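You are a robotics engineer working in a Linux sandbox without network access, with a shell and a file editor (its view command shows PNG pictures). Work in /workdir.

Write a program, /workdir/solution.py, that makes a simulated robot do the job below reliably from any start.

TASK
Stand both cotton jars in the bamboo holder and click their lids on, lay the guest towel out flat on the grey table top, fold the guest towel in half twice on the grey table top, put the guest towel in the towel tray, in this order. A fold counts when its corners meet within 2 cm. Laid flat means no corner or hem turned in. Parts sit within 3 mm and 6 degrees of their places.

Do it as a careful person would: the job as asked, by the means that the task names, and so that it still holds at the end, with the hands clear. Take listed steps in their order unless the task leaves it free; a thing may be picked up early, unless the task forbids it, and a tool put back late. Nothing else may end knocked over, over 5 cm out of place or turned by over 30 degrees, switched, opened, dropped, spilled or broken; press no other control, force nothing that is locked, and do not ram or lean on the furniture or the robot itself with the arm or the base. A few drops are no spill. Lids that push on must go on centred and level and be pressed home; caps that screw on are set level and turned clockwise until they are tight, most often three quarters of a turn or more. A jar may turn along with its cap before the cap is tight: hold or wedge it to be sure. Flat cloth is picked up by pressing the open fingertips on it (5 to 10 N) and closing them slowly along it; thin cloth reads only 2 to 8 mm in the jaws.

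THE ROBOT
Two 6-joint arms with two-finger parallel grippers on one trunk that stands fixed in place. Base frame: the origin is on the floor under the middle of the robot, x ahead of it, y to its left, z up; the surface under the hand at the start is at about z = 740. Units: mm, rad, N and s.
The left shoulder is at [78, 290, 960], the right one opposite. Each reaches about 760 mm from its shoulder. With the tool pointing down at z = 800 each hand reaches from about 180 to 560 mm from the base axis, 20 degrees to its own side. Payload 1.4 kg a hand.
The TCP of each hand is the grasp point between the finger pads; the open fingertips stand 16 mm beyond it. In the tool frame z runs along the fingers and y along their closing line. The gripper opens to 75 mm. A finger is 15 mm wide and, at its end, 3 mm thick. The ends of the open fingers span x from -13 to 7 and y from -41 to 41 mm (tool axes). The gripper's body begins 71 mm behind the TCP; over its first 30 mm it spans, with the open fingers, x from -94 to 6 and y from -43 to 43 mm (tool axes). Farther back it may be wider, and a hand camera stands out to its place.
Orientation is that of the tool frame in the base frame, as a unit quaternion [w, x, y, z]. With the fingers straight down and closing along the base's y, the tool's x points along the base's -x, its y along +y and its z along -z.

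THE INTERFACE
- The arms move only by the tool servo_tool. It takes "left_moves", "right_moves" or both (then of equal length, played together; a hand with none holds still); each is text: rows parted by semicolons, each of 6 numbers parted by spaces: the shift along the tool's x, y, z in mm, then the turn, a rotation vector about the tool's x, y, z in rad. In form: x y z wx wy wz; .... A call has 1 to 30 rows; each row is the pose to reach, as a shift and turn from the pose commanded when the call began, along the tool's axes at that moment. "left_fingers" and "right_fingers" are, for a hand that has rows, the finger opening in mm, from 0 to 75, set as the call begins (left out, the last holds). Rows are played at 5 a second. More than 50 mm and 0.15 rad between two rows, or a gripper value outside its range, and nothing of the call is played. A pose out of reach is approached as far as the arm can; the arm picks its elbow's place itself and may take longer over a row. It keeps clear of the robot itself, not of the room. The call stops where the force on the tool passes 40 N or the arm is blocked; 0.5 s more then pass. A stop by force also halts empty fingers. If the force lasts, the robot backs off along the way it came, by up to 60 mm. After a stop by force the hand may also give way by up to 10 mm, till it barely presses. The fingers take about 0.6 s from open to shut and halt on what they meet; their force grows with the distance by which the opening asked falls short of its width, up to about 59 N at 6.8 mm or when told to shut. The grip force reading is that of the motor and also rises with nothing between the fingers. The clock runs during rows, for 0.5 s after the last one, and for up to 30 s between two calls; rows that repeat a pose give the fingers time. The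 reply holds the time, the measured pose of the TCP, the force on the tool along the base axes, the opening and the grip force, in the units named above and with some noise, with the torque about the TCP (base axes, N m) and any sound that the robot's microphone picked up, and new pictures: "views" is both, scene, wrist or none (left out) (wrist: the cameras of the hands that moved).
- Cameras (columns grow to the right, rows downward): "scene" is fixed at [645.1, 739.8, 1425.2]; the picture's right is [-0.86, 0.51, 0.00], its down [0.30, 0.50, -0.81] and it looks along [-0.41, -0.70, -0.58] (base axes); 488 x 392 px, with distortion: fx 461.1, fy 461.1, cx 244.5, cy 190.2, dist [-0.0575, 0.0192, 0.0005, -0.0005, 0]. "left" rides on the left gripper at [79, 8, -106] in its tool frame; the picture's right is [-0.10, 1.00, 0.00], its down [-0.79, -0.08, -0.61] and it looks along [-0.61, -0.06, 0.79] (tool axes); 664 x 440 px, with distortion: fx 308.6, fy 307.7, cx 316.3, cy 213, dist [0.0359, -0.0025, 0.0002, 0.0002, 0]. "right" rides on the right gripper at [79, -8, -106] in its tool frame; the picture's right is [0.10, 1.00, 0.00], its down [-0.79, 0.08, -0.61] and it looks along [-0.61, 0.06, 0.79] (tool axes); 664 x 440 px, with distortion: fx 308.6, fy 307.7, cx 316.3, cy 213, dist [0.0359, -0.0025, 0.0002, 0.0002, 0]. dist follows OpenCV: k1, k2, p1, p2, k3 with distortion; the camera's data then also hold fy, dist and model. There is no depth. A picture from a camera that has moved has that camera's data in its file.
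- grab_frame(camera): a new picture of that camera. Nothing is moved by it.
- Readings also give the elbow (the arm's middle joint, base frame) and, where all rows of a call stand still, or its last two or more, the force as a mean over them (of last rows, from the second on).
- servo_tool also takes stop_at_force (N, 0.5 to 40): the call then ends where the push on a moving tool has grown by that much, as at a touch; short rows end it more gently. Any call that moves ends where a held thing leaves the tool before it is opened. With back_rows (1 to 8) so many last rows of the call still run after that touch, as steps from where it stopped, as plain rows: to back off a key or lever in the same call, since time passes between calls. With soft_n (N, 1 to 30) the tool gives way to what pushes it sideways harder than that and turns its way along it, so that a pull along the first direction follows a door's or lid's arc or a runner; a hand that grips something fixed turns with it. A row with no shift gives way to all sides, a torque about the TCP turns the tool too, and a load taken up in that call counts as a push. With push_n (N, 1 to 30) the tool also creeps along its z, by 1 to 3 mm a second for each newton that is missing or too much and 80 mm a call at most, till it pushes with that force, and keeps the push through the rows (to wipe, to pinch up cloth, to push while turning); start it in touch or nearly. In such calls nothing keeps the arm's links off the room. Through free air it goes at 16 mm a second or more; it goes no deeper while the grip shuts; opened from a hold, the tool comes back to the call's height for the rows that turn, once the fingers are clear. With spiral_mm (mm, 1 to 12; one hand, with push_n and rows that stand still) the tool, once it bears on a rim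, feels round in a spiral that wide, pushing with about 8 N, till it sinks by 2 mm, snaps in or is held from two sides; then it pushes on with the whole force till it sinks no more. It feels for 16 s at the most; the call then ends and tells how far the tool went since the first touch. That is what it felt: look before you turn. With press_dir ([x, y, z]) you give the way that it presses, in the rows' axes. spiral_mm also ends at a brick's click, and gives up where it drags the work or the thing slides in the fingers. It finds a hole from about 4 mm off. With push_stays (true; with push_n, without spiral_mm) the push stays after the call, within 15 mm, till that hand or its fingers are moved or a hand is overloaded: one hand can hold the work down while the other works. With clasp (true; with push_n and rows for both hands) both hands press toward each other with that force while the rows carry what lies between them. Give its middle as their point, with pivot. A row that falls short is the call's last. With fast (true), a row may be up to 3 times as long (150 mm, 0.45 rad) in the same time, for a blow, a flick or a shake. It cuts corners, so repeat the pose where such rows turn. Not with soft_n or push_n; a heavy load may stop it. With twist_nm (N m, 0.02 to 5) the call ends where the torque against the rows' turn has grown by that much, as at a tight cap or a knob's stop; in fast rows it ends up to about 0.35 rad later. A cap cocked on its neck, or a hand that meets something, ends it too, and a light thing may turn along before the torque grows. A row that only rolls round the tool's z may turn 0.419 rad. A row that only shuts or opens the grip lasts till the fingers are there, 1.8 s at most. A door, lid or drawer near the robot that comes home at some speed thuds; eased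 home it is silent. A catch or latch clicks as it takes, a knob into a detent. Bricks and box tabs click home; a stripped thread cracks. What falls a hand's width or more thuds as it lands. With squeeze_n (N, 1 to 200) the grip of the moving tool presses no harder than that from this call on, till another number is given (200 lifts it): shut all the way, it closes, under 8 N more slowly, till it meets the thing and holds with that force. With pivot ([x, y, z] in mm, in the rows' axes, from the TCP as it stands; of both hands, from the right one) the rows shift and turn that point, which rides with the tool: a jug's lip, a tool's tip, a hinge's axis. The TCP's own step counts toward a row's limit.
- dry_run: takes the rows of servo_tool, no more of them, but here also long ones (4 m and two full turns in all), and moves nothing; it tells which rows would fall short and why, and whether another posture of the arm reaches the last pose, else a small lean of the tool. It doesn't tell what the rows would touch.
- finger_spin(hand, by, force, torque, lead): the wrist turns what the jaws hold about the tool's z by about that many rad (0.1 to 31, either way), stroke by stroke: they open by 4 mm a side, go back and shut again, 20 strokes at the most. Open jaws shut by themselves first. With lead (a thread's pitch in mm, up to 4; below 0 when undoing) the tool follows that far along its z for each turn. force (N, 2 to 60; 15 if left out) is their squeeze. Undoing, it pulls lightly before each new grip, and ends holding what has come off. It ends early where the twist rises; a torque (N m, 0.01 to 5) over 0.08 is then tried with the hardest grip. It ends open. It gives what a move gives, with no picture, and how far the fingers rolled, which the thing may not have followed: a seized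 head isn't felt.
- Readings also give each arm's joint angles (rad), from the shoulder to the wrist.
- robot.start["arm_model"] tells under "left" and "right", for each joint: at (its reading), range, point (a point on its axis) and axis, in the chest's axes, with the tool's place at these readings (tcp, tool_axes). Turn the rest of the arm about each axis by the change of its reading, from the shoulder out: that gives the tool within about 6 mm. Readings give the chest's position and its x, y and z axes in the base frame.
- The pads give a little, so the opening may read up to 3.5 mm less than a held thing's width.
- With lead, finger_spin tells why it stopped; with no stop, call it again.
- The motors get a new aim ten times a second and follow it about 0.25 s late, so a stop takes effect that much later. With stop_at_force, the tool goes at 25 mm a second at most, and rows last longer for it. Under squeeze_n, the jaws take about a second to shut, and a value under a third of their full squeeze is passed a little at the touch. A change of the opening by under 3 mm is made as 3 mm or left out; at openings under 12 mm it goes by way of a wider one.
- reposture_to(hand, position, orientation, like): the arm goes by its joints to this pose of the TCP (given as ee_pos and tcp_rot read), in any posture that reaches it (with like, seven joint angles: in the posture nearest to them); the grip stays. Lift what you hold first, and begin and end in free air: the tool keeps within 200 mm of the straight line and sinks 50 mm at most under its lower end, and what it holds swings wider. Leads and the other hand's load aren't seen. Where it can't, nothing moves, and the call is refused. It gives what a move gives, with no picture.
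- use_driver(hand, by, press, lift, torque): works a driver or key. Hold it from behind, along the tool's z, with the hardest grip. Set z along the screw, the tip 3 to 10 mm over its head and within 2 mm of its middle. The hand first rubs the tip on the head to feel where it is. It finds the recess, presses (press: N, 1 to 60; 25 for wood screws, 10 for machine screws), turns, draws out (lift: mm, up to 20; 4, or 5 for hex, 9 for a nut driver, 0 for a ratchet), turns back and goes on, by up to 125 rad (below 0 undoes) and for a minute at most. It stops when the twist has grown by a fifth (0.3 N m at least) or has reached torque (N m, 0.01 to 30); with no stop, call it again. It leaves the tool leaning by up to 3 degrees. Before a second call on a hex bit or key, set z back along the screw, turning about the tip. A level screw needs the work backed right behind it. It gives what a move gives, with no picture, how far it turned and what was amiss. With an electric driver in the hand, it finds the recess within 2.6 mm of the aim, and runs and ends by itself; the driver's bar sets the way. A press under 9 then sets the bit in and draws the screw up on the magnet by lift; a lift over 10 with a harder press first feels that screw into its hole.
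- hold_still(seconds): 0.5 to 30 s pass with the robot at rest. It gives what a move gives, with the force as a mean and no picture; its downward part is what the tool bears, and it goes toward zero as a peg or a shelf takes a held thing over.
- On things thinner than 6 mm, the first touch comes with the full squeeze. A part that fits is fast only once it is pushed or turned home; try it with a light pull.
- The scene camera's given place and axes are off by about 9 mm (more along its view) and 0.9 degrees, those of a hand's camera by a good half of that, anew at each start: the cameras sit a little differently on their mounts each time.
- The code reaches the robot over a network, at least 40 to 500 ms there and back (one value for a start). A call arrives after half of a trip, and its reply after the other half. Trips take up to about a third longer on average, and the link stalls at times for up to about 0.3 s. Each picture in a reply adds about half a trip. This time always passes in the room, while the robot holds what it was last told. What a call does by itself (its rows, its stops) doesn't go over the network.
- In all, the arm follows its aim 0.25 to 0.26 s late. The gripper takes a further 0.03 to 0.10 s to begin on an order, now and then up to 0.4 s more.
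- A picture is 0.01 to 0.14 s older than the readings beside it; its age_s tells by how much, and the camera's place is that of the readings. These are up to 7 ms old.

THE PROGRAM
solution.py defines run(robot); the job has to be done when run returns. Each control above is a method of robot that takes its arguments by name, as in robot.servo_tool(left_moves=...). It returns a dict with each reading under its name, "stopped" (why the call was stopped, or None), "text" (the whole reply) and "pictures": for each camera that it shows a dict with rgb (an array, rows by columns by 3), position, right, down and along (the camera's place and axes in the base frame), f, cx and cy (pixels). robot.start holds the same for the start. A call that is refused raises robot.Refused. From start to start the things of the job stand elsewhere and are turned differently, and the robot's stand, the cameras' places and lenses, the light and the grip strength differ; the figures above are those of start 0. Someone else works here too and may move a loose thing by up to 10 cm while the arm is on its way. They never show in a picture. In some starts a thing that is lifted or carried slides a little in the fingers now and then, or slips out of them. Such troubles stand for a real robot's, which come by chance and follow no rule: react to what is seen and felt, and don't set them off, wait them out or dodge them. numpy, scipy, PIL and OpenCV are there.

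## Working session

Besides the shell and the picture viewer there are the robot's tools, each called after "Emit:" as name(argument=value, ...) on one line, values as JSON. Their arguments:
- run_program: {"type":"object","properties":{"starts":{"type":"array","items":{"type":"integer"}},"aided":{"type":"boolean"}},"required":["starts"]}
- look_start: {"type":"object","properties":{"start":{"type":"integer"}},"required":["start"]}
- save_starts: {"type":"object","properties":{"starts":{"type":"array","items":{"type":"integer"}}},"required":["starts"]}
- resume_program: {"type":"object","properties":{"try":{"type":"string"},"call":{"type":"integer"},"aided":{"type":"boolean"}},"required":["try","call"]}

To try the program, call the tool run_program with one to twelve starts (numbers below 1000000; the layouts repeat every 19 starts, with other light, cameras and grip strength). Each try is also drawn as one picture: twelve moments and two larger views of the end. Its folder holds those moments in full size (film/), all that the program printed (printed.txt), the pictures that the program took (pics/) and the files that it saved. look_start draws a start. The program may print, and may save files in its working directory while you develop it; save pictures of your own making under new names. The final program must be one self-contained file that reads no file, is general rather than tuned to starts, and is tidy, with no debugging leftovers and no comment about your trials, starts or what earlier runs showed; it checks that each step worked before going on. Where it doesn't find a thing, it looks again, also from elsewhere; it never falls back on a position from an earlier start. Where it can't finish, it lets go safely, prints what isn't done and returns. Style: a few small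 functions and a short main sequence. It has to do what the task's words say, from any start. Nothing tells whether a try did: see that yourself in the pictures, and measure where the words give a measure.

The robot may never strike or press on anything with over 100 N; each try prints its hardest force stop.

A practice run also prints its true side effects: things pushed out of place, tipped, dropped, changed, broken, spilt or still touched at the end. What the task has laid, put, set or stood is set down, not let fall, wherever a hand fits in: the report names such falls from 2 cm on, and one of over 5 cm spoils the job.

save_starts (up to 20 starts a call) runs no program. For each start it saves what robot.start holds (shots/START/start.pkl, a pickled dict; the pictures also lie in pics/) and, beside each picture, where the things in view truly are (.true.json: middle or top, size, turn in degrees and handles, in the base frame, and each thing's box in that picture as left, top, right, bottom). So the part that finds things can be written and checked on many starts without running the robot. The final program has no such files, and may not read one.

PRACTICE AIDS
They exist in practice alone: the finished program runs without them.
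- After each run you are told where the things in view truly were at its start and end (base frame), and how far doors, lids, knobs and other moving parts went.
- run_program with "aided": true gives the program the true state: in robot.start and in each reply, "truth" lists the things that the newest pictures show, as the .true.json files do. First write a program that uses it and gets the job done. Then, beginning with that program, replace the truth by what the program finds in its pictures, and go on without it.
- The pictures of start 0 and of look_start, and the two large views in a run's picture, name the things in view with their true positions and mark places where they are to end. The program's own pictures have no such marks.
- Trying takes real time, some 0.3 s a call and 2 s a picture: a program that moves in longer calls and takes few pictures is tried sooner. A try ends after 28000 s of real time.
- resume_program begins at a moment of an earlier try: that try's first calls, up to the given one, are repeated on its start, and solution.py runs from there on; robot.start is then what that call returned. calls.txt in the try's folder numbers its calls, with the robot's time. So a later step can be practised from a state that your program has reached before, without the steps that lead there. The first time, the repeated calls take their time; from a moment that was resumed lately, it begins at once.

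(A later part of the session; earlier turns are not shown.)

```bash
cd /workdir; sed -n 1,450p src/p6_towel.py
```

```text
# ---------------------------------------------------------------- seeing the towel

LONG, SHORT = 412.0, 290.0
Corner = namedtuple("Corner", "flaw place inward")


def line_through(points):
    """The middle and direction of some points, and how far they stray from that line."""
    middle = points.mean(0)
    _, spread, axes = np.linalg.svd(points - middle, full_matrices=False)
    return middle, axes[0] * np.sign(axes[0] @ (points[-1] - points[0])), spread[1] / np.sqrt(len(points))


def crossing(point, direction, other, other_direction):
    return point + direction * ((other - point) @ left_of(other_direction)) / (direction @ left_of(other_direction))


class Cloth:
    """The towel's outline, anticlockwise in steps of 2 mm, as some views show it at a height over the table."""

    def __init__(self, views, near, height=3):
        self.views, self.grid = views, Grid(near, 480, 2)
        votes = evidence(views, "teal", self.grid, TABLE + height)
        self.teal = cv2.morphologyEx((votes > 0).astype(np.uint8), cv2.MORPH_OPEN, np.ones((3, 3), np.uint8))
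        rims = [rim[::-1, 0] * self.grid.cell + self.grid.places[0, 0]
                for rim in cv2.findContours(self.teal, cv2.RETR_EXTERNAL, cv2.CHAIN_APPROX_NONE)[0] if len(rim) > 40]
        if not rims:
            raise Failed("the towel is not to be seen")
        rim = max(rims, key=lambda rim: len(rim) - length(rim - near[:2]).min())
        rim = gaussian_filter1d(rim.astype(float), 1.2, axis=0, mode="wrap")
        run = np.r_[0, np.cumsum(length(np.roll(rim, -1, 0) - rim))]
        self.outline = np.stack([np.interp(np.arange(0, run[-1], 2), run[:-1], v, period=run[-1]) for v in rim.T], -1)
        self.middle = self.outline.mean(0)
        self.share = cv2.contourArea(self.outline.astype(np.float32)) / (LONG * SHORT)
        self.hidden = self.grid.read(cv2.dilate((votes == 0).astype(np.float32), np.ones((9, 9))), self.outline) > 0

    @cached_property
    def corners(self):
        """The places where the outline turns between two straight legs, those most like a towel's corner first."""
        outline = self.outline
        before, after = (unit(sign * (np.roll(outline, -18 * sign, 0) - outline)) for sign in (-1, 1))
        bend = np.arctan2((left_of(before) * after).sum(1), (before * after).sum(1))
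        corners = []
        for at in np.flatnonzero((bend == maximum_filter1d(bend, 25, mode="wrap")) & (bend > 0.7)):
            if np.take(self.hidden, at + np.arange(-10, 11), mode="wrap").any():
                continue
            legs = (at + np.array([np.arange(-30, -3), np.arange(4, 31)])) % len(outline)
            (one, coming, stray), (other, going, stray_too) = (line_through(outline[leg[~self.hidden[leg]]]) for leg in legs)
            angle = np.arctan2(left_of(coming) @ going, coming @ going)
            if 0.6 < angle < 2.7:
                place = crossing(one, coming, other, going)
                flaw = 3 * abs(angle - np.pi / 2) + stray + stray_too + 0.25 * length(outline - place).min()
                corners.append(Corner(flaw, place, unit(going - coming)))
        return sorted(corners, key=by_first)

    def corner_near(self, place, reach, flaw=np.inf):
        near = [corner for corner in self.corners if length(corner.place - place) < reach and corner.flaw < flaw]
        return min(near, key=lambda corner: length(corner.place - place), default=None)

    def corner_at(self, place, axes, stretch=(10, 45)):
        """Where two edges meet near a place, given the two ways into the cloth.

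        The second edge is taken at a stretch of it, by the distances from the corner; None if that is not seen.
        """
        facing = left_of(unit(np.roll(self.outline, -3, 0) - np.roll(self.outline, 3, 0))) @ axes.T
        for more, edge in itertools.product((45, 0, 0), (0, 1)):
            off, along = ((self.outline - place) @ axes[[edge, 1 - edge]].T).T
            first, last = stretch if edge else (10, 45)
            on = ~self.hidden & (facing[:, edge] > 0.7) & (abs(off) < 48) & (along > first) & (along < last + more)
            if on.sum() >= 3:
                place = place + np.median(off[on]) * axes[edge]
        return place if on.sum() >= 3 else None

    def box(self, away):
        """The corners of the tightest rectangle round the towel: far left, far right, near left, near right."""
        box = cv2.boxPoints(cv2.minAreaRect(self.outline.astype(np.float32))).astype(float)
        box = box[np.argsort(-box @ away)]
        return np.vstack([pair[np.argsort(-pair @ left_of(away))] for pair in (box[:2], box[2:])])

    @cached_property
    def creases(self):
        """How much darker each cell is than those round it, as along the edge of a layer that lies on another."""
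        total, weight = 0.0, 1e-6
        for view in self.views:
            light, seen = view.from_above(view.layers["light"], self.grid, TABLE + 8)
            total, weight = total + (1 - light / (cv2.GaussianBlur(light, (0, 0), 3) + 0.01)) * seen**4, weight + seen**4
        return total / weight

    def edge_shows(self, start, direction):
        """How plainly an edge, begun at a corner about along a direction, goes on over other cloth."""
        inner, best = cv2.erode(self.teal, np.ones((13, 13), np.uint8)), 0.0
        for angle in heading(direction) + np.linspace(-0.2, 0.2, 21):
            line = start + np.arange(40, 300, 2)[:, None] * toward(angle)
            line = line[self.grid.read(inner, line) > 0.5][:40]
            if len(line) > 20:
                best = max(best, np.median(self.grid.read(self.creases, line)))
        return best


def look_at(scene, places, distance):
    """Views of {arm: place}, at once where the arms leave each other room."""
    poses = {arm: scene.viewpoint(arm, at_height(place, TABLE), distance) for arm, place in places.items()}
    poses = {arm: pose for arm, pose in poses.items() if pose is not None}
    if len(poses) == 2 and apart(poses) > 10:
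        return scene.look(poses, room=90, fingers=75)
    views = []
    for arm, pose in poses.items():
        other = scene.rig.other(arm)
        if not holds(other):
            scene.park(other)
        if apart({arm: pose, other: None}) > 0:
            views += scene.look({arm: pose}, room=90, fingers=75)
    return views


def see_towel(scene, near, height=3):
    """Look at the towel with the free hands, from place to place, till all of its outline has been seen."""
    arms, tried = [arm for arm in scene.rig.arms if not holds(arm)], [near + 1000]
    aside = left_of(unit(near)) * 88 * (len(arms) - 1)
    views = look_at(scene, {arm: near + arm.side * aside for arm in arms}, 420)
    for _ in range(7):
        cloth = Cloth(views, near, height)
        hidden = cloth.outline[cloth.hidden]
        hidden = hidden[length(hidden[:, None] - tried).min(1, initial=99) > 70]
        if len(arms) == 1:
            hidden = hidden[length(hidden - scene.rig.other(arms[0]).place[:2]) > 230]
        if not len(hidden):
            break
        tried.append(hidden[(length(hidden[:, None] - hidden) < 120).sum(1).argmax()])
        place = tried[-1] + 20 * unit(tried[-1] - cloth.middle)
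        views += look_at(scene, {min(arms, key=lambda arm: arm.distance(place)): place}, 400)
    SHOW(views, cloth)
    return cloth


def find_towel(scene, near):
    """Look for the towel where it should be, then in the tray and all over the table."""
    for place in [near, scene.one("tray").place[:2], (420, 0), (380, 300), (380, -300), (600, 150), (600, -150)]:
        with suppress(Failed):
            cloth = see_towel(scene, np.array(place, float))
            if cloth.share > 0.1:
                return cloth
    raise Failed("the towel is not to be found")


# ---------------------------------------------------------------- gripping and carrying cloth

CLOTH_TILTS = np.radians([0, 6, 12, -8, 18, -16, 24, -24, 30, 36, 42, 47, 54, 60, 67, 75, 82, 90])
PINCH_INSET, PINCH_OPENING, CLOTH_SQUEEZE = 45.0, 60, 40
# A pinch of one layer reads less than this, and the edge of all four more than that.
ONE_LAYER, FOUR_LAYERS = 6.8, 8.3
# To take so many layers by their edge: how far from it and how high they are pinned, the openings, the most roll,
# the force on the table (a fingertip that is pressed hard sticks, so long sweeps are light), and the edge's height.
BITES = {1: (20, 3.3, [38, 0], 0.1, 13, 3), 2: (35, 6.1, [52, 39, 26, 0], 0.3, 7, 11),
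         4: (52, 12.5, [72, 58, 44, 31, 20, 0], 0.66, 8, 16)}
# A grip shuts in steps, each with its pose and opening. One on an edge has the hand's yaw and tilt, that edge's
# place and height, the way into the cloth, and the way and distance from the nearer corner.
Grip = namedtuple("Grip", "cost poses openings force yaw tilt edge height inward aside", defaults=[None] * 9)
NO_GRIP = Grip(np.inf)


def fingertips(pose):
    return carry(pose, [-4.6 * np.tanh(10 * pose[2, 0]), 0, 16])


def tips_at(place, rotation):
    return frame(place - fingertips(frame(rotation=rotation)), rotation)


def holds(arm):
    return 1.2 < arm.opening < 25


def apart(poses):
    """How much room there is to spare between the two arms at {arm: pose, or None as it stands}."""
    one, other = (arm.body(pose) for arm, pose in poses.items())
    return length(one[:, None] - other).min() - 138


def possible(scene, arm, pose, opening=10):
    """Whether a pose is in reach and has room; the fingertips may be on the table or in the tray."""
    tray = scene.one("tray")
    within = outside("tray", carry(inverse(tray.pose), fingertips(pose))) < -8 - opening / 2
    return arm.slack(pose) > 0.06 and scene.room(arm, shifted(pose, 12 * UP), opening, [tray] * int(within)) > 9


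def carrying(scene, arm, place, grip=None):
    """The most upright pose with the shut fingertips at a place; an edge that they hold is kept level if it can be."""
    bearing = arm.bearing(place)
    spin = 0 if grip is None else grip.yaw - bearing

    def cost(lean):
        slant = 0 if grip is None else abs(np.sin(lean[0]) * np.cos(spin - lean[1]) - np.sin(grip.tilt))
        return abs(lean[0]) + abs(lean[1]) / 6 + 2 * slant

    leans = sorted(itertools.product(CLOTH_TILTS, (0, 0.5, -0.5, 1, -1, 1.5, -1.5)), key=cost)
    poses = (tips_at(place, aimed(bearing + swerve, tilt, spin - swerve)) for tilt, swerve in leans)
    return next((pose for pose in poses if possible(scene, arm, pose)), None)


def leaned(scene, arm, pose, back, angles, opening=10):
    """A pose turned about its fingertips, so that they point against a direction, by the first angle that is possible."""
    poses = (tips_at(fingertips(pose), turn(at_height(angle * left_of(back), 0)) @ pose[:3, :3]) for angle in angles)
    return next((pose for pose in poses if possible(scene, arm, pose, opening)), None)


def slant(grip, pose):
    """How far from level the edge is that a grip has taken, with the hand at a pose."""
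    return np.inf if pose is None else abs(np.arcsin(pose[2, 0]) + grip.tilt)


def plan_pinch(scene, arm, place, height=1):
    """The easiest way to pinch up the top layer at a place."""
    best = NO_GRIP
    for swerve in sorted(np.radians(np.arange(-75, 76, 15)), key=abs):
        if abs(swerve) >= best.cost:
            break
        poses = (tips_at(at_height(place, TABLE + height), aimed(arm.bearing(place) + swerve, tilt)) for tilt in CLOTH_TILTS)
        pose = next((pose for pose in poses if possible(scene, arm, pose, PINCH_OPENING)), None)
        if pose is not None:
            cost = abs(swerve) + 2 * np.arccos(-pose[2, 2]) ** 2
            best = min(best, Grip(cost, [pose, pose], [PINCH_OPENING, 0], 9), key=by_first)
    return best


def plan_bite(scene, arm, corner, aside, inward, layers):
    """The ways to take cloth by its edge, beside a corner, most upright first.

    The inner finger pins the cloth, and the hand rolls so that the outer one sweeps along the table and under it.
    """
    (bite, rise, openings, most, force, height), edge = BITES[layers], corner + aside
    pin = at_height(edge + bite * inward, TABLE - 1.5 + rise)
    widths = np.maximum(openings, 2.7 * layers)
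    rolls = np.arcsin(np.minimum(rise / widths, most))
    sides = sorted((left_of(inward), -left_of(inward)), key=lambda side: -side @ toward(arm.bearing(edge)))
    for tilt, side in itertools.product(CLOTH_TILTS[:12], sides):
        poses = (tips_at(pin - width / 2 * at_height(np.cos(roll) * inward, np.sin(roll)),
                         turn(at_height(-roll * left_of(inward), 0)) @ aimed(heading(side), tilt))
                 for width, roll in zip(widths, rolls))
        grip = Grip(abs(tilt), list(poses), openings, force, heading(side), tilt, edge, height, inward, aside)
        if fits(scene, arm, grip):
            yield grip


def fits(scene, arm, grip):
    return all(possible(scene, arm, grip.poses[step], max(10, grip.openings[step])) for step in (0, -1))


def aim_again(view, grip):
    """A grip on an edge, moved to where a close view shows that edge and its corner; None if they aren't there."""
    corner, inset = grip.edge - grip.aside, length(grip.aside)
    seen = Cloth([view], grip.edge, grip.height).corner_at(corner, np.array([unit(grip.aside), grip.inward]),
                                                           (inset - 8, inset + 8))
    DBG("aim", view.arm.name, seen is not None and np.array([unit(grip.aside), grip.inward]) @ (seen - corner), "corner", corner)
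    if seen is None:
        return None
    return grip._replace(poses=[shifted(pose, at_height(seen - corner, 0)) for pose in grip.poses])


def touch_down(scene, poses, force, heights=(25, 12, 6, 2)):
    """Lower the fingertips to {arm: pose} and press; tell how much higher than that they come to rest."""
    scene.rig.move({arm: [shifted(pose, z * UP) for z in heights] for arm, pose in poses.items()}, 22, touching=True)
    scene.rig.move({arm: [arm.pressing(shifted(arm.pose, -2 * UP), force)] for arm in poses}, step=6, touching=True)
    return {arm: UP * (fingertips(arm.pose) - fingertips(pose)) for arm, pose in poses.items()}


def grasp(scene, grips):
    """Press the open fingertips down at {arm: grip}, shut them and lift a little; tell whether all hold cloth."""
    rig, first, overs = scene.rig, next(iter(grips.values())), {}
    for arm, grip in grips.items():
        poses = [raised(backed(grip.poses[0], back), grip.poses[0][2, 3] + 100) for back in (45, 90, 0)]
        overs[arm] = next((pose for pose in poses if possible(scene, arm, pose, grip.openings[0])), poses[-1])
    scene.go(overs, room=80, fingers=first.openings[0])
    if first.edge is not None:
        grips = {view.arm: aim_again(view, grips[view.arm]) for view in rig.views(*grips)}
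        if any(grip is None for grip in grips.values()):
            return False
    rest = touch_down(scene, {arm: grip.poses[0] for arm, grip in grips.items()}, first.force if first.edge is None else 9)
    for step, opening in list(enumerate(first.openings))[1:]:
        ways = {arm: [arm.pressing(shifted(grip.poses[step], rest[arm]), grip.force)] for arm, grip in grips.items()}
        if rig.move(ways, 10 if len(first.openings) == 2 else 7, rest=0 if opening else 4, fingers=opening, squeeze_n=CLOTH_SQUEEZE, touching=True):
            DBG("JAM", step, str(rig.reply["stopped"])[:70])
            rig.move(ways, rest=4, fingers=opening, touching=True)
    rig.move({arm: [shifted(grip.poses[-1], 25 * UP)] for arm, grip in grips.items()}, step=12)
    DBG("lifted", *["%s tilt %.0f rest %.0f op %.1f" % (a.name, np.degrees(np.arccos(-g.poses[0][2, 2])), rest[a][2], a.opening) for a, g in grips.items()], TRUE(*grips))
    return all(holds(arm) for arm in grips)


def smooth_out(scene, arm, pose, openings, onward=np.zeros(2)):
    """Undo a pinch: press down at a pose and open step by step, so that the fingertips spread the ridge again."""
    pose = shifted(pose, touch_down(scene, {arm: pose}, 9, (6, 0))[arm])
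    for opening in openings:
        scene.rig.move({arm: [arm.pressing(shifted(pose, at_height(onward * (opening - 16), 0)), 9)]},
                       step=7, rest=1, fingers=opening, touching=True)
    lift_off(scene, arm)


def pinch(scene, grips, most):
    """Pinch up cloth: harder if a hand comes up empty; lightly and crosswise if it reads more than it should."""
    grasp(scene, grips)
    for arm, grip in grips.items():
        if arm.opening > most:
            smooth_out(scene, arm, shifted(grip.poses[0], 5 * UP), (30, PINCH_OPENING))
            turned = tips_at(fingertips(grip.poses[0]) + 3 * UP, grip.poses[0][:3, :3] @ about_z(np.pi / 2 * arm.side))
            pose = turned if possible(scene, arm, turned, 45) else grip.poses[0]
            grasp(scene, {arm: Grip(0, [pose, pose], [45, 0], 5)})
        if not holds(arm):
            grasp(scene, {arm: grip._replace(force=15)})
    return all(holds(arm) for arm in grips)


def bring(scene, ways, grips=None, step=30, **options):
    """Move the fingertips, with what they hold, in straight lines through {arm: [place, ...]}."""
    ways, poses = {arm: np.vstack([fingertips(arm.aim), way]) for arm, way in ways.items()}, {}
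    pieces = int(max(length(np.diff(way, axis=0)).max() for way in ways.values()) / 110) + 1
    for arm, way in ways.items():
        poses[arm] = [arm.aim]
        for place in np.linspace(way[:-1], way[1:], pieces + 1)[1:].swapaxes(0, 1).reshape(-1, 3):
            pose = carrying(scene, arm, place, grips and grips[arm])
            poses[arm].append(poses[arm][-1] if pose is None else pose)
            if pose is None: DBG("no pose", arm.name, place)
    if scene.rig.move({arm: way[1:] for arm, way in poses.items()}, step, **options):
        DBG("STOPPED", NEWS())
        scene.go({arm: way[-1] for arm, way in poses.items()}, step=step)


def lift_off(scene, *arms):
    scene.rig.move({arm: [shifted(arm.pose, 30 * UP), shifted(arm.pose, 75 * UP)] for arm in arms}, step=15)
    DBG("released", TRUE())


def release(scene, *arms, opening=30):
    scene.rig.stay(arms, 3, fingers=opening)
    lift_off(scene, *arms)


def pat(scene, poses):
    """Press down with the shut fingertips at {arm: pose}, where a grip has left the cloth curled up."""
    scene.go({arm: shifted(pose, 50 * UP) for arm, pose in poses.items()}, fingers=0, rest=1)
    touch_down(scene, poses, 10, (30, 18, 9, 3, 0))
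    scene.rig.stay(poses, 2, touching=True)
    lift_off(scene, *poses)


# ---------------------------------------------------------------- laying the towel out

Station = namedtuple("Station", "middle away")
GRIP_INSET = 13.0
# The hands' way when they lay the hanging towel down: how far from the station's middle, and how high.
LAY = np.array([(-215, 312), (-185, 278), (-70, 226), (20, 156), (90, 60), (124, 10)])


def station_points(station, across, deep):
    """A place by its distances to the left of the station's middle and away from the robot."""
    return station.middle + np.multiply.outer(across, left_of(station.away)) + np.multiply.outer(deep, station.away)


def laying_way(station, arm, span):
    places = np.maximum(station_points(station, arm.side * span / 2, LAY[:, 0]), [200, -np.inf])
    return np.c_[places, TABLE + LAY[:, 1]]


def plan_hem(scene, ends, goals, away):
    """Grips for both hands near the ends of a hem, by which it can be brought to {arm: places}, facing a way."""
    along, grips = unit(ends[1] - ends[0]), {}
    for arm, end in zip(scene.rig.arms, ends):
        for grip in itertools.islice(plan_bite(scene, arm, end, arm.side * GRIP_INSET * along, left_of(along), 1), 4):
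            grips[arm] = grip._replace(yaw=grip.yaw + heading(away) - heading(grip.inward))
            if all(carrying(scene, arm, place, grips[arm]) is not None for place in goals[arm]):
                break
        else:
            return None
    return grips


def clearance(station, points):
    """How far some points keep from the towel, as it lies flat at a station."""
    off = points[:, :2] - station.middle
    return np.maximum(abs(off @ left_of(station.away)) - LONG / 2, abs(off @ station.away) - SHORT / 2).min(-1)


def find_station(scene, holder_yields=False):
    """Where on the table the towel can lie flat, with every step of the work in reach."""
    footprints = [footprint(scene.one(kind)) for kind in ("tray", "holder")]
    if holder_yields:
        scene = copy.copy(scene)
        scene.things = scene.all("table", "tray")
    middles, options = Grid((400, -100), 400, 15).places.reshape(-1, 1, 2), []
    corners = np.array([1, -1, 1, -1]) * LONG / 2, np.array([1, 1, -1, -1]) * SHORT / 2
    feet = np.array([arm.foot[:2] for arm in scene.rig.arms * 2])
    for yaw in np.radians(np.arange(-60, 41, 10)):
        stations = Station(middles, toward(yaw))
        held = station_points(stations, *corners)
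        tray, holder = (clearance(stations, points) for points in footprints)
        free = [scene.inside_table(held).min(1) - 5, tray - 10, 22 + holder / 7 if holder_yields else holder - 25]
        near = [np.maximum(held[..., 0] - 245, -held[..., 1] - 520).min(1), (640 - length(held - feet).max(1)) / 4]
        cost = np.log(np.exp(-np.clip(free + near, -200, 200) / 15).sum(0))
        least = np.min(free[:3 - holder_yields], 0)
        options += [(cost[k], Station(middles[k, 0].astype(float), toward(yaw)))
                    for k in np.argsort(cost + 99 * (least < -6))[:12] if least[k] >= -6]
    for cost, station in sorted(options, key=by_first):
        flat = station_points(station, *corners)
        ways = {arm: laying_way(station, arm, LONG - 2 * GRIP_INSET)[[0, -1]] for arm in scene.rig.arms}
        if (all(plan_hem(scene, flat[2:] + off * station.away, ways, station.away) for off in (-10, 20))
                and plan_folds(scene, flat)):
            DBG("station", -15 * cost, station.middle, np.degrees(heading(station.away)))
            return station
    raise Failed("there is no room on the table to lay the towel out")


def pinch_first(scene, choices, height=1, most=ONE_LAYER):
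    """Pinch the towel at the first of some {arm: place} that is in reach and gives a hold."""
    missed = []
    for choice in choices:
        if len(missed) == 3 or any(length(place - other) < 20 for place in choice.values() for other in missed):
            continue
        grips = {arm: plan_pinch(scene, arm, place, height) for arm, place in choice.items()}
        if max(grip.cost for grip in grips.values()) < np.inf:
            poses = {arm: grips[arm].poses[0] if arm in grips else None for arm in scene.rig.arms}
            scene.park(*[arm for arm in poses if arm not in grips and not holds(arm)])
            if apart(poses) < 0:
                continue
            if pinch(scene, grips, most) or len(grips) == 2:
                return all(holds(arm) for arm in grips)
            missed += choice.values()
    return False


def spot_on(corner):
    return corner.place + PINCH_INSET * corner.inward


def trail(scene, station, arm):
    """Lift the towel by what one hand holds, and draw it out across the station."""
    end = station_points(station, arm.side * (LONG / 2 + 10), -40)
    starts = [station_points(station, -arm.side * across, -40) for across in range(280, -200, -20)]
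    start = next(place for place in starts if scene.gap(at_height(place, TABLE)[None]) > 80
                 and carrying(scene, arm, at_height(place, TABLE + 490)) is not None)
    bring(scene, {arm: [at_height((arm.place[:2] + start) / 2, TABLE + 300), at_height(start, TABLE + 490)]}, rest=2)
    bring(scene, {arm: [at_height(end, TABLE + max(40, 490 - length(start - end)))]})
    DBG("trailed", arm.opening, TRUE(arm))


def span_of(arms):
    return length(fingertips(arms[0].pose) - fingertips(arms[1].pose))


def spread(scene, station):
```

```bash
cd /workdir; sed -n 451,900p src/p6_towel.py; cat dev/e31.py; cat dev/e42.py
```

```text
    """Lift the towel by both hands, stretch it between them and lay it down; tell where they let go."""
    arms = scene.rig.arms
    span = max(span_of(arms) - 20, 220)
    bring(scene, {arm: laying_way(station, arm, span)[:1] for arm in arms})
    while span < 490 and span - span_of(arms) < 20 and all(holds(arm) for arm in arms):
        span += 35
        bring(scene, {arm: laying_way(station, arm, span)[:1] for arm in arms}, step=12)
    span = span_of(arms)
    DBG("taut", span, [a.opening for a in arms], TRUE(*arms))
    bring(scene, {arm: laying_way(station, arm, span) for arm in arms})
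    held = np.array([fingertips(arm.pose)[:2] for arm in arms])
    release(scene, *arms, opening=50)
    return held


def likely_corners(cloth, fresh):
    """Places to pinch, the likeliest to be a true corner first; a fresh heap is best taken where it sticks out."""
    def promise(corner):
        return corner.flaw if corner.flaw < 2.5 and not fresh else 15 - length(corner.place - cloth.middle) / 30

    return [spot_on(corner) for corner in sorted(cloth.corners, key=promise)] + [cloth.middle]


def spread_from_heap(scene, station, spots, **options):
    """Hang the towel by one corner, take what then trails last, which is a corner too, and spread it by both."""
    if not pinch_first(scene, [{arm: place} for place in spots
                               for arm in sorted(scene.rig.arms, key=lambda arm: arm.distance(place))], **options):
        return None
    one, two = sorted(scene.rig.arms, key=holds, reverse=True)
    trail(scene, station, one)
    if not holds(one):
        return None
    cloth = see_towel(scene, station_points(station, two.side * 110, -40))
    corners = sorted(cloth.corners, key=lambda corner: corner.flaw - length(corner.place - one.place[:2]) / 12)
    return spread(scene, station) if pinch_first(scene, [{two: spot_on(corner)} for corner in corners]) else None


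def spread_from_peak(scene, station, cloth, held):
    """The towel lies doubled along its diagonal: spread it by the upper free corner and that one's far neighbour."""
    choices = []
    for peak in cloth.corners:
        other = held[length(held - peak.place).argmax()]
        if peak.flaw < 5 and off_segment(peak.place, *held) > 110:
            leg = max((about_z(angle)[:2, :2] @ peak.inward for angle in (-np.pi / 4, np.pi / 4)),
                      key=lambda leg: leg @ (other - peak.place))
            corner = cloth.corner_near(other, 75)
            places = sorted([spot_on(peak), other if corner is None else spot_on(corner)],
                            key=lambda place: -place @ left_of(station.away))
            DBG("peak", peak.place, peak.flaw, "shows %.3f" % cloth.edge_shows(peak.place, leg))
            choices.append((peak.flaw - 200 * cloth.edge_shows(peak.place, leg), dict(zip(scene.rig.arms, places))))
    return spread(scene, station) if pinch_first(scene, [choice for _, choice in sorted(choices, key=by_first)]) else None


def near_hem(cloth, station):
    """The ends of the towel's near side, if that is long and straight and the towel lies mostly open behind it."""
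    box = cloth.box(station.away)
    along = unit(box[3] - box[2])
    course = unit(np.roll(cloth.outline, -3, 0) - np.roll(cloth.outline, 3, 0))
    side = cloth.outline[(course @ along > 0.85) & ((cloth.outline - box[2]) @ left_of(along) < 45)]
    if cloth.share < 0.55 or len(side) < 140 or np.ptp(side @ along) < 325:
        return None
    ends = side[[(side @ along).argmin(), (side @ along).argmax()]]
    corners = [cloth.corner_near(end, 15, 4) for end in ends]
    return np.array([end if corner is None else corner.place for end, corner in zip(ends, corners)])


def spread_from_side(scene, station, ends, inward):
    """Pinch the top layer near both ends of a side, and spread the towel by these."""
    places = [end + 32 * (arm.side * unit(ends[1] - ends[0]) + inward) for arm, end in zip(scene.rig.arms, ends)]
    return spread(scene, station) if pinch_first(scene, [dict(zip(scene.rig.arms, places))]) else None


def spread_from_hem(scene, station, ends):
    """Take the near hem by its ends, let the towel hang out and lay it down again; tell whether it was gripped."""
    span = length(ends[1] - ends[0]) - 2 * GRIP_INSET
    ways = {arm: laying_way(station, arm, span) for arm in scene.rig.arms}
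    grips = plan_hem(scene, ends, {arm: way[[0, -1]] for arm, way in ways.items()}, station.away)
    if grips is None or not (grasp(scene, grips) or any(holds(arm) for arm in grips)):
        return spread_from_side(scene, station, ends, left_of(unit(ends[1] - ends[0]))) is not None
    if all(holds(arm) for arm in grips):
        bring(scene, {arm: way[:1] for arm, way in ways.items()}, grips, rest=2)
        DBG("hanging", HANG(), TRUE(*ways))
        bring(scene, ways, grips)
        release(scene, *ways)
    return True


def flat_corners(cloth, station):
    """The towel's four corners, if it lies flat with its long sides across."""
    corners = [cloth.corner_near(place, 30, 4.5) for place in cloth.box(station.away)]
    if any(corner is None for corner in corners):
        return None
    places = np.array([corner.place for corner in corners])
    sides = length(places[[0, 2, 0, 1]] - places[[1, 3, 2, 3]])
    DBG("sides", sides, "share %.2f" % cloth.share, places.round().tolist())
    return places if cloth.share > 0.94 and (abs(sides - [LONG, LONG, SHORT, SHORT]) < [20, 20, 14, 14]).all() else None


def hands_off(scene):
    """Set down whatever cloth the hands still hold, and take them off it."""
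    arms = [arm for arm in scene.rig.arms if holds(arm)]
    if arms:
        bring(scene, {arm: [at_height(fingertips(arm.pose), TABLE + 30)] for arm in arms})
    arms = [arm for arm in scene.rig.arms if arm.opening < 25]
    if arms:
        release(scene, *arms, opening=50)


def lay_flat(scene, station, near, open_corner=None):
    """Spread the towel till it lies flat where it can be folded, and tell its corners."""
    held, hem_tries = None, 0
    if open_corner is not None:
        spots = [open_corner.place + inset * open_corner.axes.sum(0) for inset in (38, 55)]
        held, near = spread_from_heap(scene, station, spots, height=12, most=11), station.middle
    for count in range(ROUNDS):
        hands_off(scene)
        cloth = find_towel(scene, near); LIMIT()
        corners, ends, strip = flat_corners(cloth, station), near_hem(cloth, station), neat(cloth, station.away, STRIP)
        DBG("ROUND", count, "share %.2f" % cloth.share, "hem", ends is not None and ends.round().tolist())
        if corners is not None and plan_folds(scene, corners):
            return corners
        if ends is not None and hem_tries < 6:
            held, hem_tries = None, hem_tries + (1 if spread_from_hem(scene, station, ends) else 3)
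        elif strip is not None and count % 3 == 0:
            spread_from_side(scene, station, strip[:2], unit(strip[2] - strip[0]))
            held = None
        elif held is not None and length(held[0] - held[1]) > 365:
            spread_from_peak(scene, station, cloth, held)
            held = None
        else:
            held, hem_tries = spread_from_heap(scene, station, likely_corners(cloth, count == 0)), 0
        near = station.middle
    raise Failed("the towel would not lie flat")


# ---------------------------------------------------------------- folding the towel and putting it away

ROUNDS = 40
WING = 0.92
# A fold: how far from its corner the end is held, how high it is lifted, how far that draws the other end
# nearer, and the way down to that end in two stages, each after a look: how far short of it, and how high.
Fold = namedtuple("Fold", "inset top draw stages")
FIRST = Fold(GRIP_INSET, 165, 100, [[(115, 140), (60, 95), (32, 60)], [(10, 30), (0, 14)]])
SECOND = Fold(70, 230, 140, [[(192, 190), (132, 140)], [(77, 85)], [(46, 50), (26, 24)]])
STRIP, PACKET = (428, 150), (212, 152)
# The inner layer of the second fold comes out longer, so the first fold sets it back by so much at the end
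# that will be lifted, and forward by so much at the other.
SET_BACK, SET_FORWARD = 17, 6
# The folded towel is held by its open end, so far from its hems.
PACKET_INSET = 50
# The hand's way up from the table with it: how far toward the closed end, how high, and how far the hand leans.
LIFT = [(20, 90, 0.5), (50, 160, 0.2), (70, 215, 0)]
# Its way down into the tray, from the tray's middle; where the first lean is out of reach, it goes toward the second.
TRAY_WAY = [(97, 211, 0, 0.45), (93, 174, 0, 0.45), (45, 131, 0.15, 0.6), (-10, 78, 0.36, 0.2),
            (-42, 36, 0.75, 0.35), (-46, 15, 0.75, 0.35)]
Move = namedtuple("Move", "cost arm grip goal")
# The corner where the four layers lie free, and the ways from there along the hems and along the open end.
OpenCorner = namedtuple("OpenCorner", "place axes")


def corner_again(view, place, axes, height):
    """Where a corner is now, as one view shows it near where it should be; None if it isn't there."""
    seen = Cloth([view], place, height).corner_at(place, np.array(axes))
    DBG("again", view.arm.name, place, seen is not None and np.array(axes) @ (seen - place))
    return seen


def plan_folds(scene, corners):
    """The grips for the first fold; None if that or any later step is out of reach."""
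    away = left_of(unit(corners[3] - corners[2]))
    goals = {arm: [at_height(end - arm.side * GRIP_INSET * left_of(away) + deep * away, TABLE + height)
                   for deep, height in ((0, FIRST.top), (SHORT - FIRST.draw, 14))]
             for arm, end in zip(scene.rig.arms, corners[2:])}
    grips = plan_hem(scene, corners[2:], goals, away)
    return grips if grips and plan_second_fold(scene, corners[2:] + (SHORT - FIRST.draw) * away) else None


def fold_once(scene, corners):
    """Lift the near hem, which draws the far one nearer, and lay it on that; tell whether it got there."""
    arms, grips = scene.rig.arms, plan_folds(scene, corners)
    if not grasp(scene, grips):
        return False
    bring(scene, {arm: [at_height(grip.edge, TABLE + FIRST.top)] for arm, grip in grips.items()}, grips, step=18)
    far = corners[:2] + FIRST.draw * unit(corners[2:] - corners[:2])
    for stage in FIRST.stages:
        DBG("stage", TRUE(*arms))
        along = unit(far[1] - far[0])
        far = [corner_again(view, place, (view.arm.side * along, -left_of(along)), 3)
               for view, place in zip(scene.rig.views(*arms), far)]
        if any(place is None for place in far):
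            return False
        along = unit(far[1] - far[0])
        goals = [end + (arm.side * FIRST.inset + shift) * along - in_jaws(arm) * left_of(along)
                 for arm, end, shift in zip(arms, far, (SET_BACK, SET_FORWARD))]
        bring(scene, {arm: [at_height(goal - short * left_of(along), TABLE + height) for short, height in stage]
                      for arm, goal in zip(arms, goals)}, grips, step=15)
    DBG("over", TRUE(*arms))
    brought = all(holds(arm) for arm in arms)
    curls = {arm: tips_at(at_height(goal + (in_jaws(arm) - 12) * left_of(along), TABLE + 6), arm.aim[:3, :3])
             for arm, goal in zip(arms, goals)}
    release(scene, *arms)
    if brought:
        pat(scene, curls)
    return brought


def in_jaws(arm):
    """How much of a hem lies beyond the fingertips; it is more when they hold it doubled."""
    return 11 if arm.opening < 3 else 28


def plan_second_fold(scene, ends):
    """The easiest way to lay a strip's left end on its right one, given the ends of its hems."""
    along, plans = unit(ends[1] - ends[0]), []
    across, goal = -left_of(along), ends[1] - SECOND.draw * along
    for arm in scene.rig.arms if plan_lift(scene, OpenCorner(goal, np.array([-along, across]))) else ():
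        for grip in itertools.islice(plan_bite(scene, arm, ends[0], SECOND.inset * across, along, 2), 5):
            top, end = (carrying(scene, arm, at_height(place + grip.aside, TABLE + height), grip)
                        for place, height in ((ends[0] + 40 * along, SECOND.top), (goal - 22 * along, 24)))
            if top is None or end is None:
                break
            plans.append(Move(np.arccos(-end[2, 2]) + 2 * slant(grip, end), arm, grip, goal))
    return min(plans, key=by_first, default=None)


def fold_again(scene, ends):
    """Lay the left end of the folded towel on its right one; tell whether it got there."""
    plan = plan_second_fold(scene, ends)
    if plan is None:
        DBG("no second fold")
        return False
    rig, (_, arm, grip, goal) = scene.rig, plan
    scene.park(rig.other(arm))
    if not grasp(scene, {arm: grip}):
        return False
    bring(scene, {arm: [at_height(grip.edge + ahead * grip.inward, TABLE + height)
                        for ahead, height in ((25, 100), (40, SECOND.top))]}, {arm: grip}, step=18)
    for stage in SECOND.stages:
        DBG("stage", arm.opening, TRUE(arm))
        seen = corner_again(rig.views(arm)[0], goal, (-grip.inward, unit(grip.aside)), 11)
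        goal = goal if seen is None else seen
        bring(scene, {arm: [at_height(goal + WING * grip.aside - short * grip.inward, TABLE + height)
                            for short, height in stage]}, {arm: grip}, step=15)
    DBG("over", arm.opening, TRUE(arm), 'lean %.0f' % np.degrees(np.arccos(-arm.pose[2, 2])))
    brought = holds(arm)
    rig.stay([arm], 3, fingers=28)
    rig.move({arm: [shifted(arm.aim, at_height(0.4 * up * grip.inward, up)) for up in (15, 35, 70)]}, step=10)
    return brought


def neat(cloth, away, size):
    """The corners of the rectangle round the folded towel, if it fills that and has about a size."""
    box = cloth.box(away)
    sides = np.sort(length(box[0] - box[1:3]))[::-1]
    fill = cloth.share * LONG * SHORT / sides.prod()
    DBG("box", box.round().tolist(), sides, "fill %.2f" % fill, REL(away))
    return box if fill > 0.82 and (abs(sides - size) < [24, 19]).all() else None


def open_corner(box, toward_it):
    """That corner of the rectangle round the folded towel which lies most in a direction."""
    at = (box @ toward_it).argmax()
    return OpenCorner(box[at], unit(box[np.argsort(-length(box - box[at]))[1:3]] - box[at]))


def fold_twice(scene, station, corners):
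    """Fold the flat towel twice, looking at each fold; tell its open corner, if there is one, and whether it is neat."""
    if not fold_once(scene, corners):
        return None, False
    DBG("FOLD1")
    strip = neat(see_towel(scene, corners[2:].mean(0) + 115 * station.away, 8), station.away, STRIP)
    if strip is None or not fold_again(scene, strip[:2]):
        return None, False
    DBG("FOLD2")
    cloth = see_towel(scene, strip.mean(0), 12)
    corner = open_corner(cloth.box(station.away), station.away - left_of(station.away))
    CLOSE(corner)
    return corner, neat(cloth, station.away, PACKET) is not None


def into_tray(scene, arm, grip, lie):
    """The poses that lay the hanging towel in the tray, its closed end first; None if they are out of reach."""
    rotation = aimed(grip.yaw + heading(lie) - heading(grip.inward), grip.tilt)
    middle = scene.one("tray").place[:2] + (PACKET_INSET - PACKET[1] / 2) * left_of(lie)
    way = []
    for ahead, height, *leans in TRAY_WAY:
        pose = tips_at(at_height(middle + ahead * lie, TABLE + height), rotation)
        way.append(leaned(scene, arm, pose, -lie, np.linspace(*leans, 4)))
        if way[-1] is None:
            return None
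    return way


def plan_lift(scene, corner):
    """The hand and grip that take the folded towel by its open end, and their way into the tray."""
    tray, (inward, across) = scene.one("tray"), corner.axes
    arm = min(scene.rig.arms, key=lambda arm: arm.distance(tray.place))
    plans = []
    for grip in itertools.islice(plan_bite(scene, arm, corner.place, PACKET_INSET * across, inward, 4), 9):
        for lie in (tray.pose[:2, 1], -tray.pose[:2, 1]):
            way = into_tray(scene, arm, grip, lie)
            if way:
                plans.append(Move(2 * grip.cost - abs(way[-1][2, 1]), arm, grip, way))
    return min(plans, key=by_first, default=None)


def slip_out(scene, arm, pose):
    """Let go of an edge at a pose: open with the lower finger kept still, and draw the fingers back."""
    pose = shifted(pose, 11 * pose[:3, 1] * np.sign(pose[2, 1]))
    scene.rig.move({arm: [pose]}, rest=2, fingers=32)
    scene.rig.move({arm: [backed(pose, 50), shifted(backed(pose, 70), 20 * UP)]}, step=10)


def pick_up(scene, corner):
    """Take the folded towel by its open end, with all four layers in the jaws; tell the plan for that, or None."""
    plan = plan_lift(scene, corner)
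    if plan is None: DBG("no lift")
    for _ in range(2 if plan else 0):
        scene.park(scene.rig.other(plan.arm))
        if grasp(scene, {plan.arm: plan.grip}) and plan.arm.opening > FOUR_LAYERS:
            return plan
        if holds(plan.arm):
            scene.rig.move({plan.arm: [shifted(plan.arm.aim, -20 * UP)]}, step=10)
            slip_out(scene, plan.arm, plan.arm.aim)
        DBG("put back", REL())
    return None


def put_away(scene, corner):
    """Carry the folded towel into the tray; tell its open corner, and whether it lies within the rim and still neat."""
    rig, tray = scene.rig, scene.one("tray")
    scene.search(tray)
    plan = pick_up(scene, corner)
    if plan is None:
        return corner, False
    _, arm, grip, way = plan
    start = fingertips(arm.pose)[:2]
    rig.move({arm: [tips_at(at_height(start + ahead * grip.inward, TABLE + height),
                            turn(at_height(-lean * left_of(grip.inward), 0)) @ aimed(grip.yaw, grip.tilt))
                    for ahead, height, lean in LIFT]}, step=15, rest=2)
    DBG("hanging", arm.opening, REL())
    rig.move({arm: arm.swing(arm.aim, way[0])}, step=22, rest=4)
    rig.move({arm: way[1:3]}, step=12)
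    rig.move({arm: way[3:]}, step=10)
    DBG("down", arm.opening, 'leans', [int(np.degrees(np.arcsin(abs(p[2, 1])))) for p in way], REL())
    slip_out(scene, arm, way[-1])
    DBG("TRAY")
    cloth = see_towel(scene, tray.place[:2], 18)
    beyond = outside("tray", carry(inverse(tray.pose), np.insert(cloth.outline, 2, 0, -1))).max()
    outward = unit((fingertips(way[-1]) - fingertips(way[0]))[:2])
    corner = open_corner(cloth.box(outward), outward + left_of(outward))
    DBG("beyond", beyond)
    CLOSE(corner)
    return corner, neat(cloth, outward, PACKET) is not None and beyond < 0


def do_towel(scene):
    """Flatten and fold the towel and put it in the tray, beginning anew wherever a step comes out wrong."""
    heap = scene.one("towel")
    scene.things.remove(heap)
    near, corner = heap.place[:2], None
    for _ in range(8):
        station = find_station(scene)
        corner, good = fold_twice(scene, station, lay_flat(scene, station, near, corner))
        if good:
            corner, good = put_away(scene, corner)
        if good and ENOUGH():
            return
        near = station.middle
    raise Failed("the towel would not fold neatly")


# ---------------------------------------------------------------- making room

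SHIFTS = [at_height(distance * toward(angle), 0) for distance in range(20, 201, 15) for angle in np.arange(18) * np.pi / 9]


def footprint(thing):
    steps = np.linspace(-0.5, 0.5, 9)
    return carry(thing.pose, np.array(list(itertools.product(steps, steps, [0]))) * (*KINDS[thing.kind].size, 0))


def handles(scene, thing, arm, tilt):
    """Poses and openings with which a hand holds the tray by its rim, or the holder by a jar that stands in it."""
    if thing.kind == "tray":
        rims = carry(thing.pose, [(112, 0, 14), (-112, 0, 14), (0, 142, 14), (0, -142, 14)])
        return [(tips_at(rim, aimed(heading(rim - thing.place) + spin, tilt)), 30)
                for rim in rims for spin in (np.pi / 2, -np.pi / 2)]
    return [(hand_on(JARS[0], place, arm.bearing(place) + swerve, tilt), 68)
            for swerve in (0, 0.4, -0.4, 0.8, -0.8) for place in pockets(scene)]


def slide(scene, thing, shift):
    """Slide the tray or the holder along the table; tell whether a hand could get at it."""
    rig = scene.rig
    for tilt, arm in itertools.product(TILTS, sorted(rig.arms, key=lambda arm: arm.distance(thing.place))):
        for pose, opening in handles(scene, thing, arm, tilt):
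            held = [one for one in scene.things if outside(one.kind, carry(inverse(one.pose), pose[:3, 3])) < 12]
            poses = [backed(end, back) for end in (pose, shifted(pose, shift)) for back in (0, 45, 90)]
            if min(arm.slack(one) for one in poses) < 0.1 or min(
                    scene.room(arm, one, opening, held if k < 3 else scene.things) for k, one in enumerate(poses)) < 8:
                continue
            DBG("slide", thing.kind, shift, arm.name, np.degrees(tilt))
            scene.park(rig.other(arm))
            scene.go({arm: poses[2]}, room=40, fingers=opening)
            if not rig.move({arm: [backed(pose, back) for back in (45, 20, 8, 3, 0)]}, 12):
                rig.stay([arm], 6, fingers=0, squeeze_n=SQUEEZE)
                rig.move({arm: [poses[3]]}, step=6, rest=1)
                scene.moved(thing, shifted(thing.pose, at_height(arm.place - pose[:3, 3], 0)))
                rig.stay([arm], 4, fingers=opening)
            rig.move({arm: [backed(arm.pose, 45), backed(arm.pose, 90)]}, 20)
            return True
    return False


def slide_clear(scene, thing, clear):
    """Slide a thing the shortest free way, till a measure of its footprint's room is met."""
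    own = [thing] + scene.all(*LOOSE)
    for _ in range(3):
        points = footprint(thing)
        if clear(points) > -15:
            return
        room, margin = min(15, scene.gap(points, own)), min(130, scene.inside_table(points).min())
        if not any(slide(scene, thing, shift) for shift in SHIFTS if clear(points + shift) > 0
                   and scene.inside_table(points + shift).min() >= margin and scene.gap(points + shift, own) >= room):
            return
        scene.search(thing)


def make_room(scene):
    """Draw the tray out from under the robot's platform, and the holder off the place where the towel is to lie."""
    slide_clear(scene, scene.one("tray"), lambda points: scene.stand_gap(points + 88 * UP) - 10)
    station = find_station(scene, holder_yields=True)
    slide_clear(scene, scene.one("holder"), lambda points: clearance(station, points) - 42)


def put_back(scene, homes):
    """Slide back to {thing: place} what has been moved aside."""
    for thing, home in homes.items():
        if length(home - thing.place) > 35:
            scene.search(thing)
            slide(scene, thing, home - thing.place)

def run(robot):
    global SCENE, BUDGET, AGAIN, SET_BACK, SET_FORWARD
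    BUDGET, AGAIN = 2300, 1600
    SET_BACK, SET_FORWARD = variant([(15, 14), (19, 6), (18, 10)])
    rig = Rig(robot)
    SCENE = scene = Scene(rig)
    scene.survey()
    fill_holder(scene, JARS)
    fill_holder(scene, ("lid",))
    homes = {thing: thing.place for thing in scene.all("tray", "holder")}
    DBG("ROOM")
    make_room(scene)
    DBG("TOWEL")
    try:
        do_towel(scene)
    except TimeUp:
        print("time up")
        hands_off(scene)
    put_back(scene, homes)
    scene.park(*rig.arms)
def Q(tag, arm, along, hand):
    T = true_towel()[0][ORDER]; f = fingertips(arm.pose)
    M = np.array([along, hand * left_of(along)])
    P = np.c_[(T - T[0])[:, :2] @ M.T, T[:, 2] - TABLE]
    DBG('%-6s op %.1f z %3.0f end %s' % (tag, arm.opening, f[2] - TABLE, (M @ (T[0] - f)[:2]).round()), str(P.round().astype(int).tolist()).replace(' ', ''), 'max %.0f' % length(T[:, None, :2] - T[:, :2]).max())
def rolled(place, inward, spin, tilt, roll):
    return tips_at(place, turn(at_height(-roll * left_of(inward), 0)) @ aimed(heading(inward) + spin, tilt))
def transfer(scene, corner, middle, lies, floor0, floor1, V):
    rig, arm = scene.rig, scene.rig.arms[1]; inward, across = corner.axes; hand = np.sign(left_of(inward) @ across)
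    edge = corner.place + V['wide'] * across; found = None
    pin = at_height(edge + V['deep'] * inward, TABLE + floor0 + V['rise'] - 1.5); widths = np.maximum(V['ws'], 10); rolls = np.arcsin(np.minimum(V['rise'] / widths, V['most']))
    for tilt, spin, lie, less in itertools.product(CLOTH_TILTS[:7], (np.pi / 2, -np.pi / 2), lies, (1, .8, .6)):
        poses = [rolled(pin - w / 2 * at_height(np.cos(r) * inward, np.sin(r)), inward, spin, tilt, r) for w, r in zip(widths, rolls)]
        grip = Grip(0, poses, V['ws'], V['F'], heading(inward) + spin, tilt, edge, 16 + floor0, inward, V['wide'] * across)
        way = [[rolled(at_height(middle - a * lie + hand * left_of(lie) * (V['wide'] - 76), TABLE + floor1 + h), lie, spin, tilt, r * rolls[-1] * less + more) for more in (0, 0.15, 0.3, 0.45)] for a, h, r in V['way']]
        way = [next((p for p in ps if possible(scene, arm, p)), ps[0]) for ps in way]
        if not found and fits(scene, arm, grip) and all(possible(scene, arm, p) for p in way): found = grip, way, lie, spin, less
    if not found: DBG('no plan'); return None
    grip, way, lie, spin, less = found; DBG('plan', np.degrees(grip.tilt), spin, lie, less)
    Q('before', arm, inward, hand)
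    grasp(scene, {arm: grip}); Q('lifted', arm, inward, hand); snap('l', arm)
    at = fingertips(arm.pose)[:2]
    rig.move({arm: [rolled(at_height(at + a * inward, TABLE + floor0 + h), inward, spin, grip.tilt, r * rolls[-1]) for a, h, r in V['up']]}, step=15, rest=2)
    Q('hang', arm, inward, hand); SNAP('h', arm)
    rig.move({arm: arm.swing(arm.aim, way[0])}, step=22, rest=4); Q('over', arm, lie, hand)
    rig.move({arm: way[1:3]}, step=12); Q('touch', arm, lie, hand)
    rig.move({arm: way[3:]}, step=10); Q('down', arm, lie, hand); SNAP('d', arm)
    n = way[-1][:3, 1] * np.sign(way[-1][2, 1]); last = shifted(way[-1], n * 11)
    rig.move({arm: [last]}, rest=2, fingers=32); Q('open', arm, lie, hand)
    rig.move({arm: [backed(last, 50), shifted(backed(last, 70), 20 * UP)]}, step=10); Q('end', arm, lie, hand)
    return lie, hand
def run(robot):
    global ORDER
    rig, scene = restore('052_start28'); V = dict(BASE, **variant(VARIANTS)); tray = scene.one('tray')
    box = np.array([[508.0, 37.0], [500.0, -177.0], [347.0, 43.0], [339.0, -171.0]])
    corner = open_corner(box, np.array([1, -1.])); ORDER = np.argsort(true_towel()[0][:, 2]); scene.park(rig.arms[0])
    spots = [(tray.place[:2] + [5, 0], (tray.pose[:2, 1], -tray.pose[:2, 1]), 6), (np.array([420., -60]), (np.array([0, 1.]), np.array([1., 0])), 0)]
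    floor = 0
    for k in range(V['n']):
        middle, lies, floor1 = spots[k % 2]
        got = transfer(scene, corner, middle, lies, floor, floor1, V)
        if got is None: break
        (lie, hand), floor = got, floor1
        view = scene.look({rig.arms[1]: scene.viewpoint(rig.arms[1], at_height(middle, TABLE), 360)}, room=60, fingers=75); snap('e', rig.arms[1])
        cloth = Cloth(view, middle, 12 + floor); corner = open_corner(cloth.box(lie), -lie - hand * left_of(lie)); neat(cloth, lie, PACKET)
        T = true_towel()[0][:, :2]
        if length(T[:, None] - T).max() > 45: break
BASE = dict(deep=45, wide=50, ws=[66, 52, 39, 27, 0], rise=17, most=0.66, F=7, n=1, up=[(20, 90, 0.7), (50, 160, 0.3), (70, 215, 0)],
            way=[(-112, 215, 0), (-108, 178, 0), (-50, 130, 0.3), (15, 75, 0.7), (55, 30, 1), (62, 9, 1)])
VARIANTS = [dict(rise=12.5, F=8, n=3, deep=58, ws=[75, 60, 46, 33, 22, 0], way=[(-97, 205, 0), (-93, 168, 0), (-45, 125, 0.2), (10, 72, 0.5), (45, 30, 0.6), (50, 9, 0.6)])]
```

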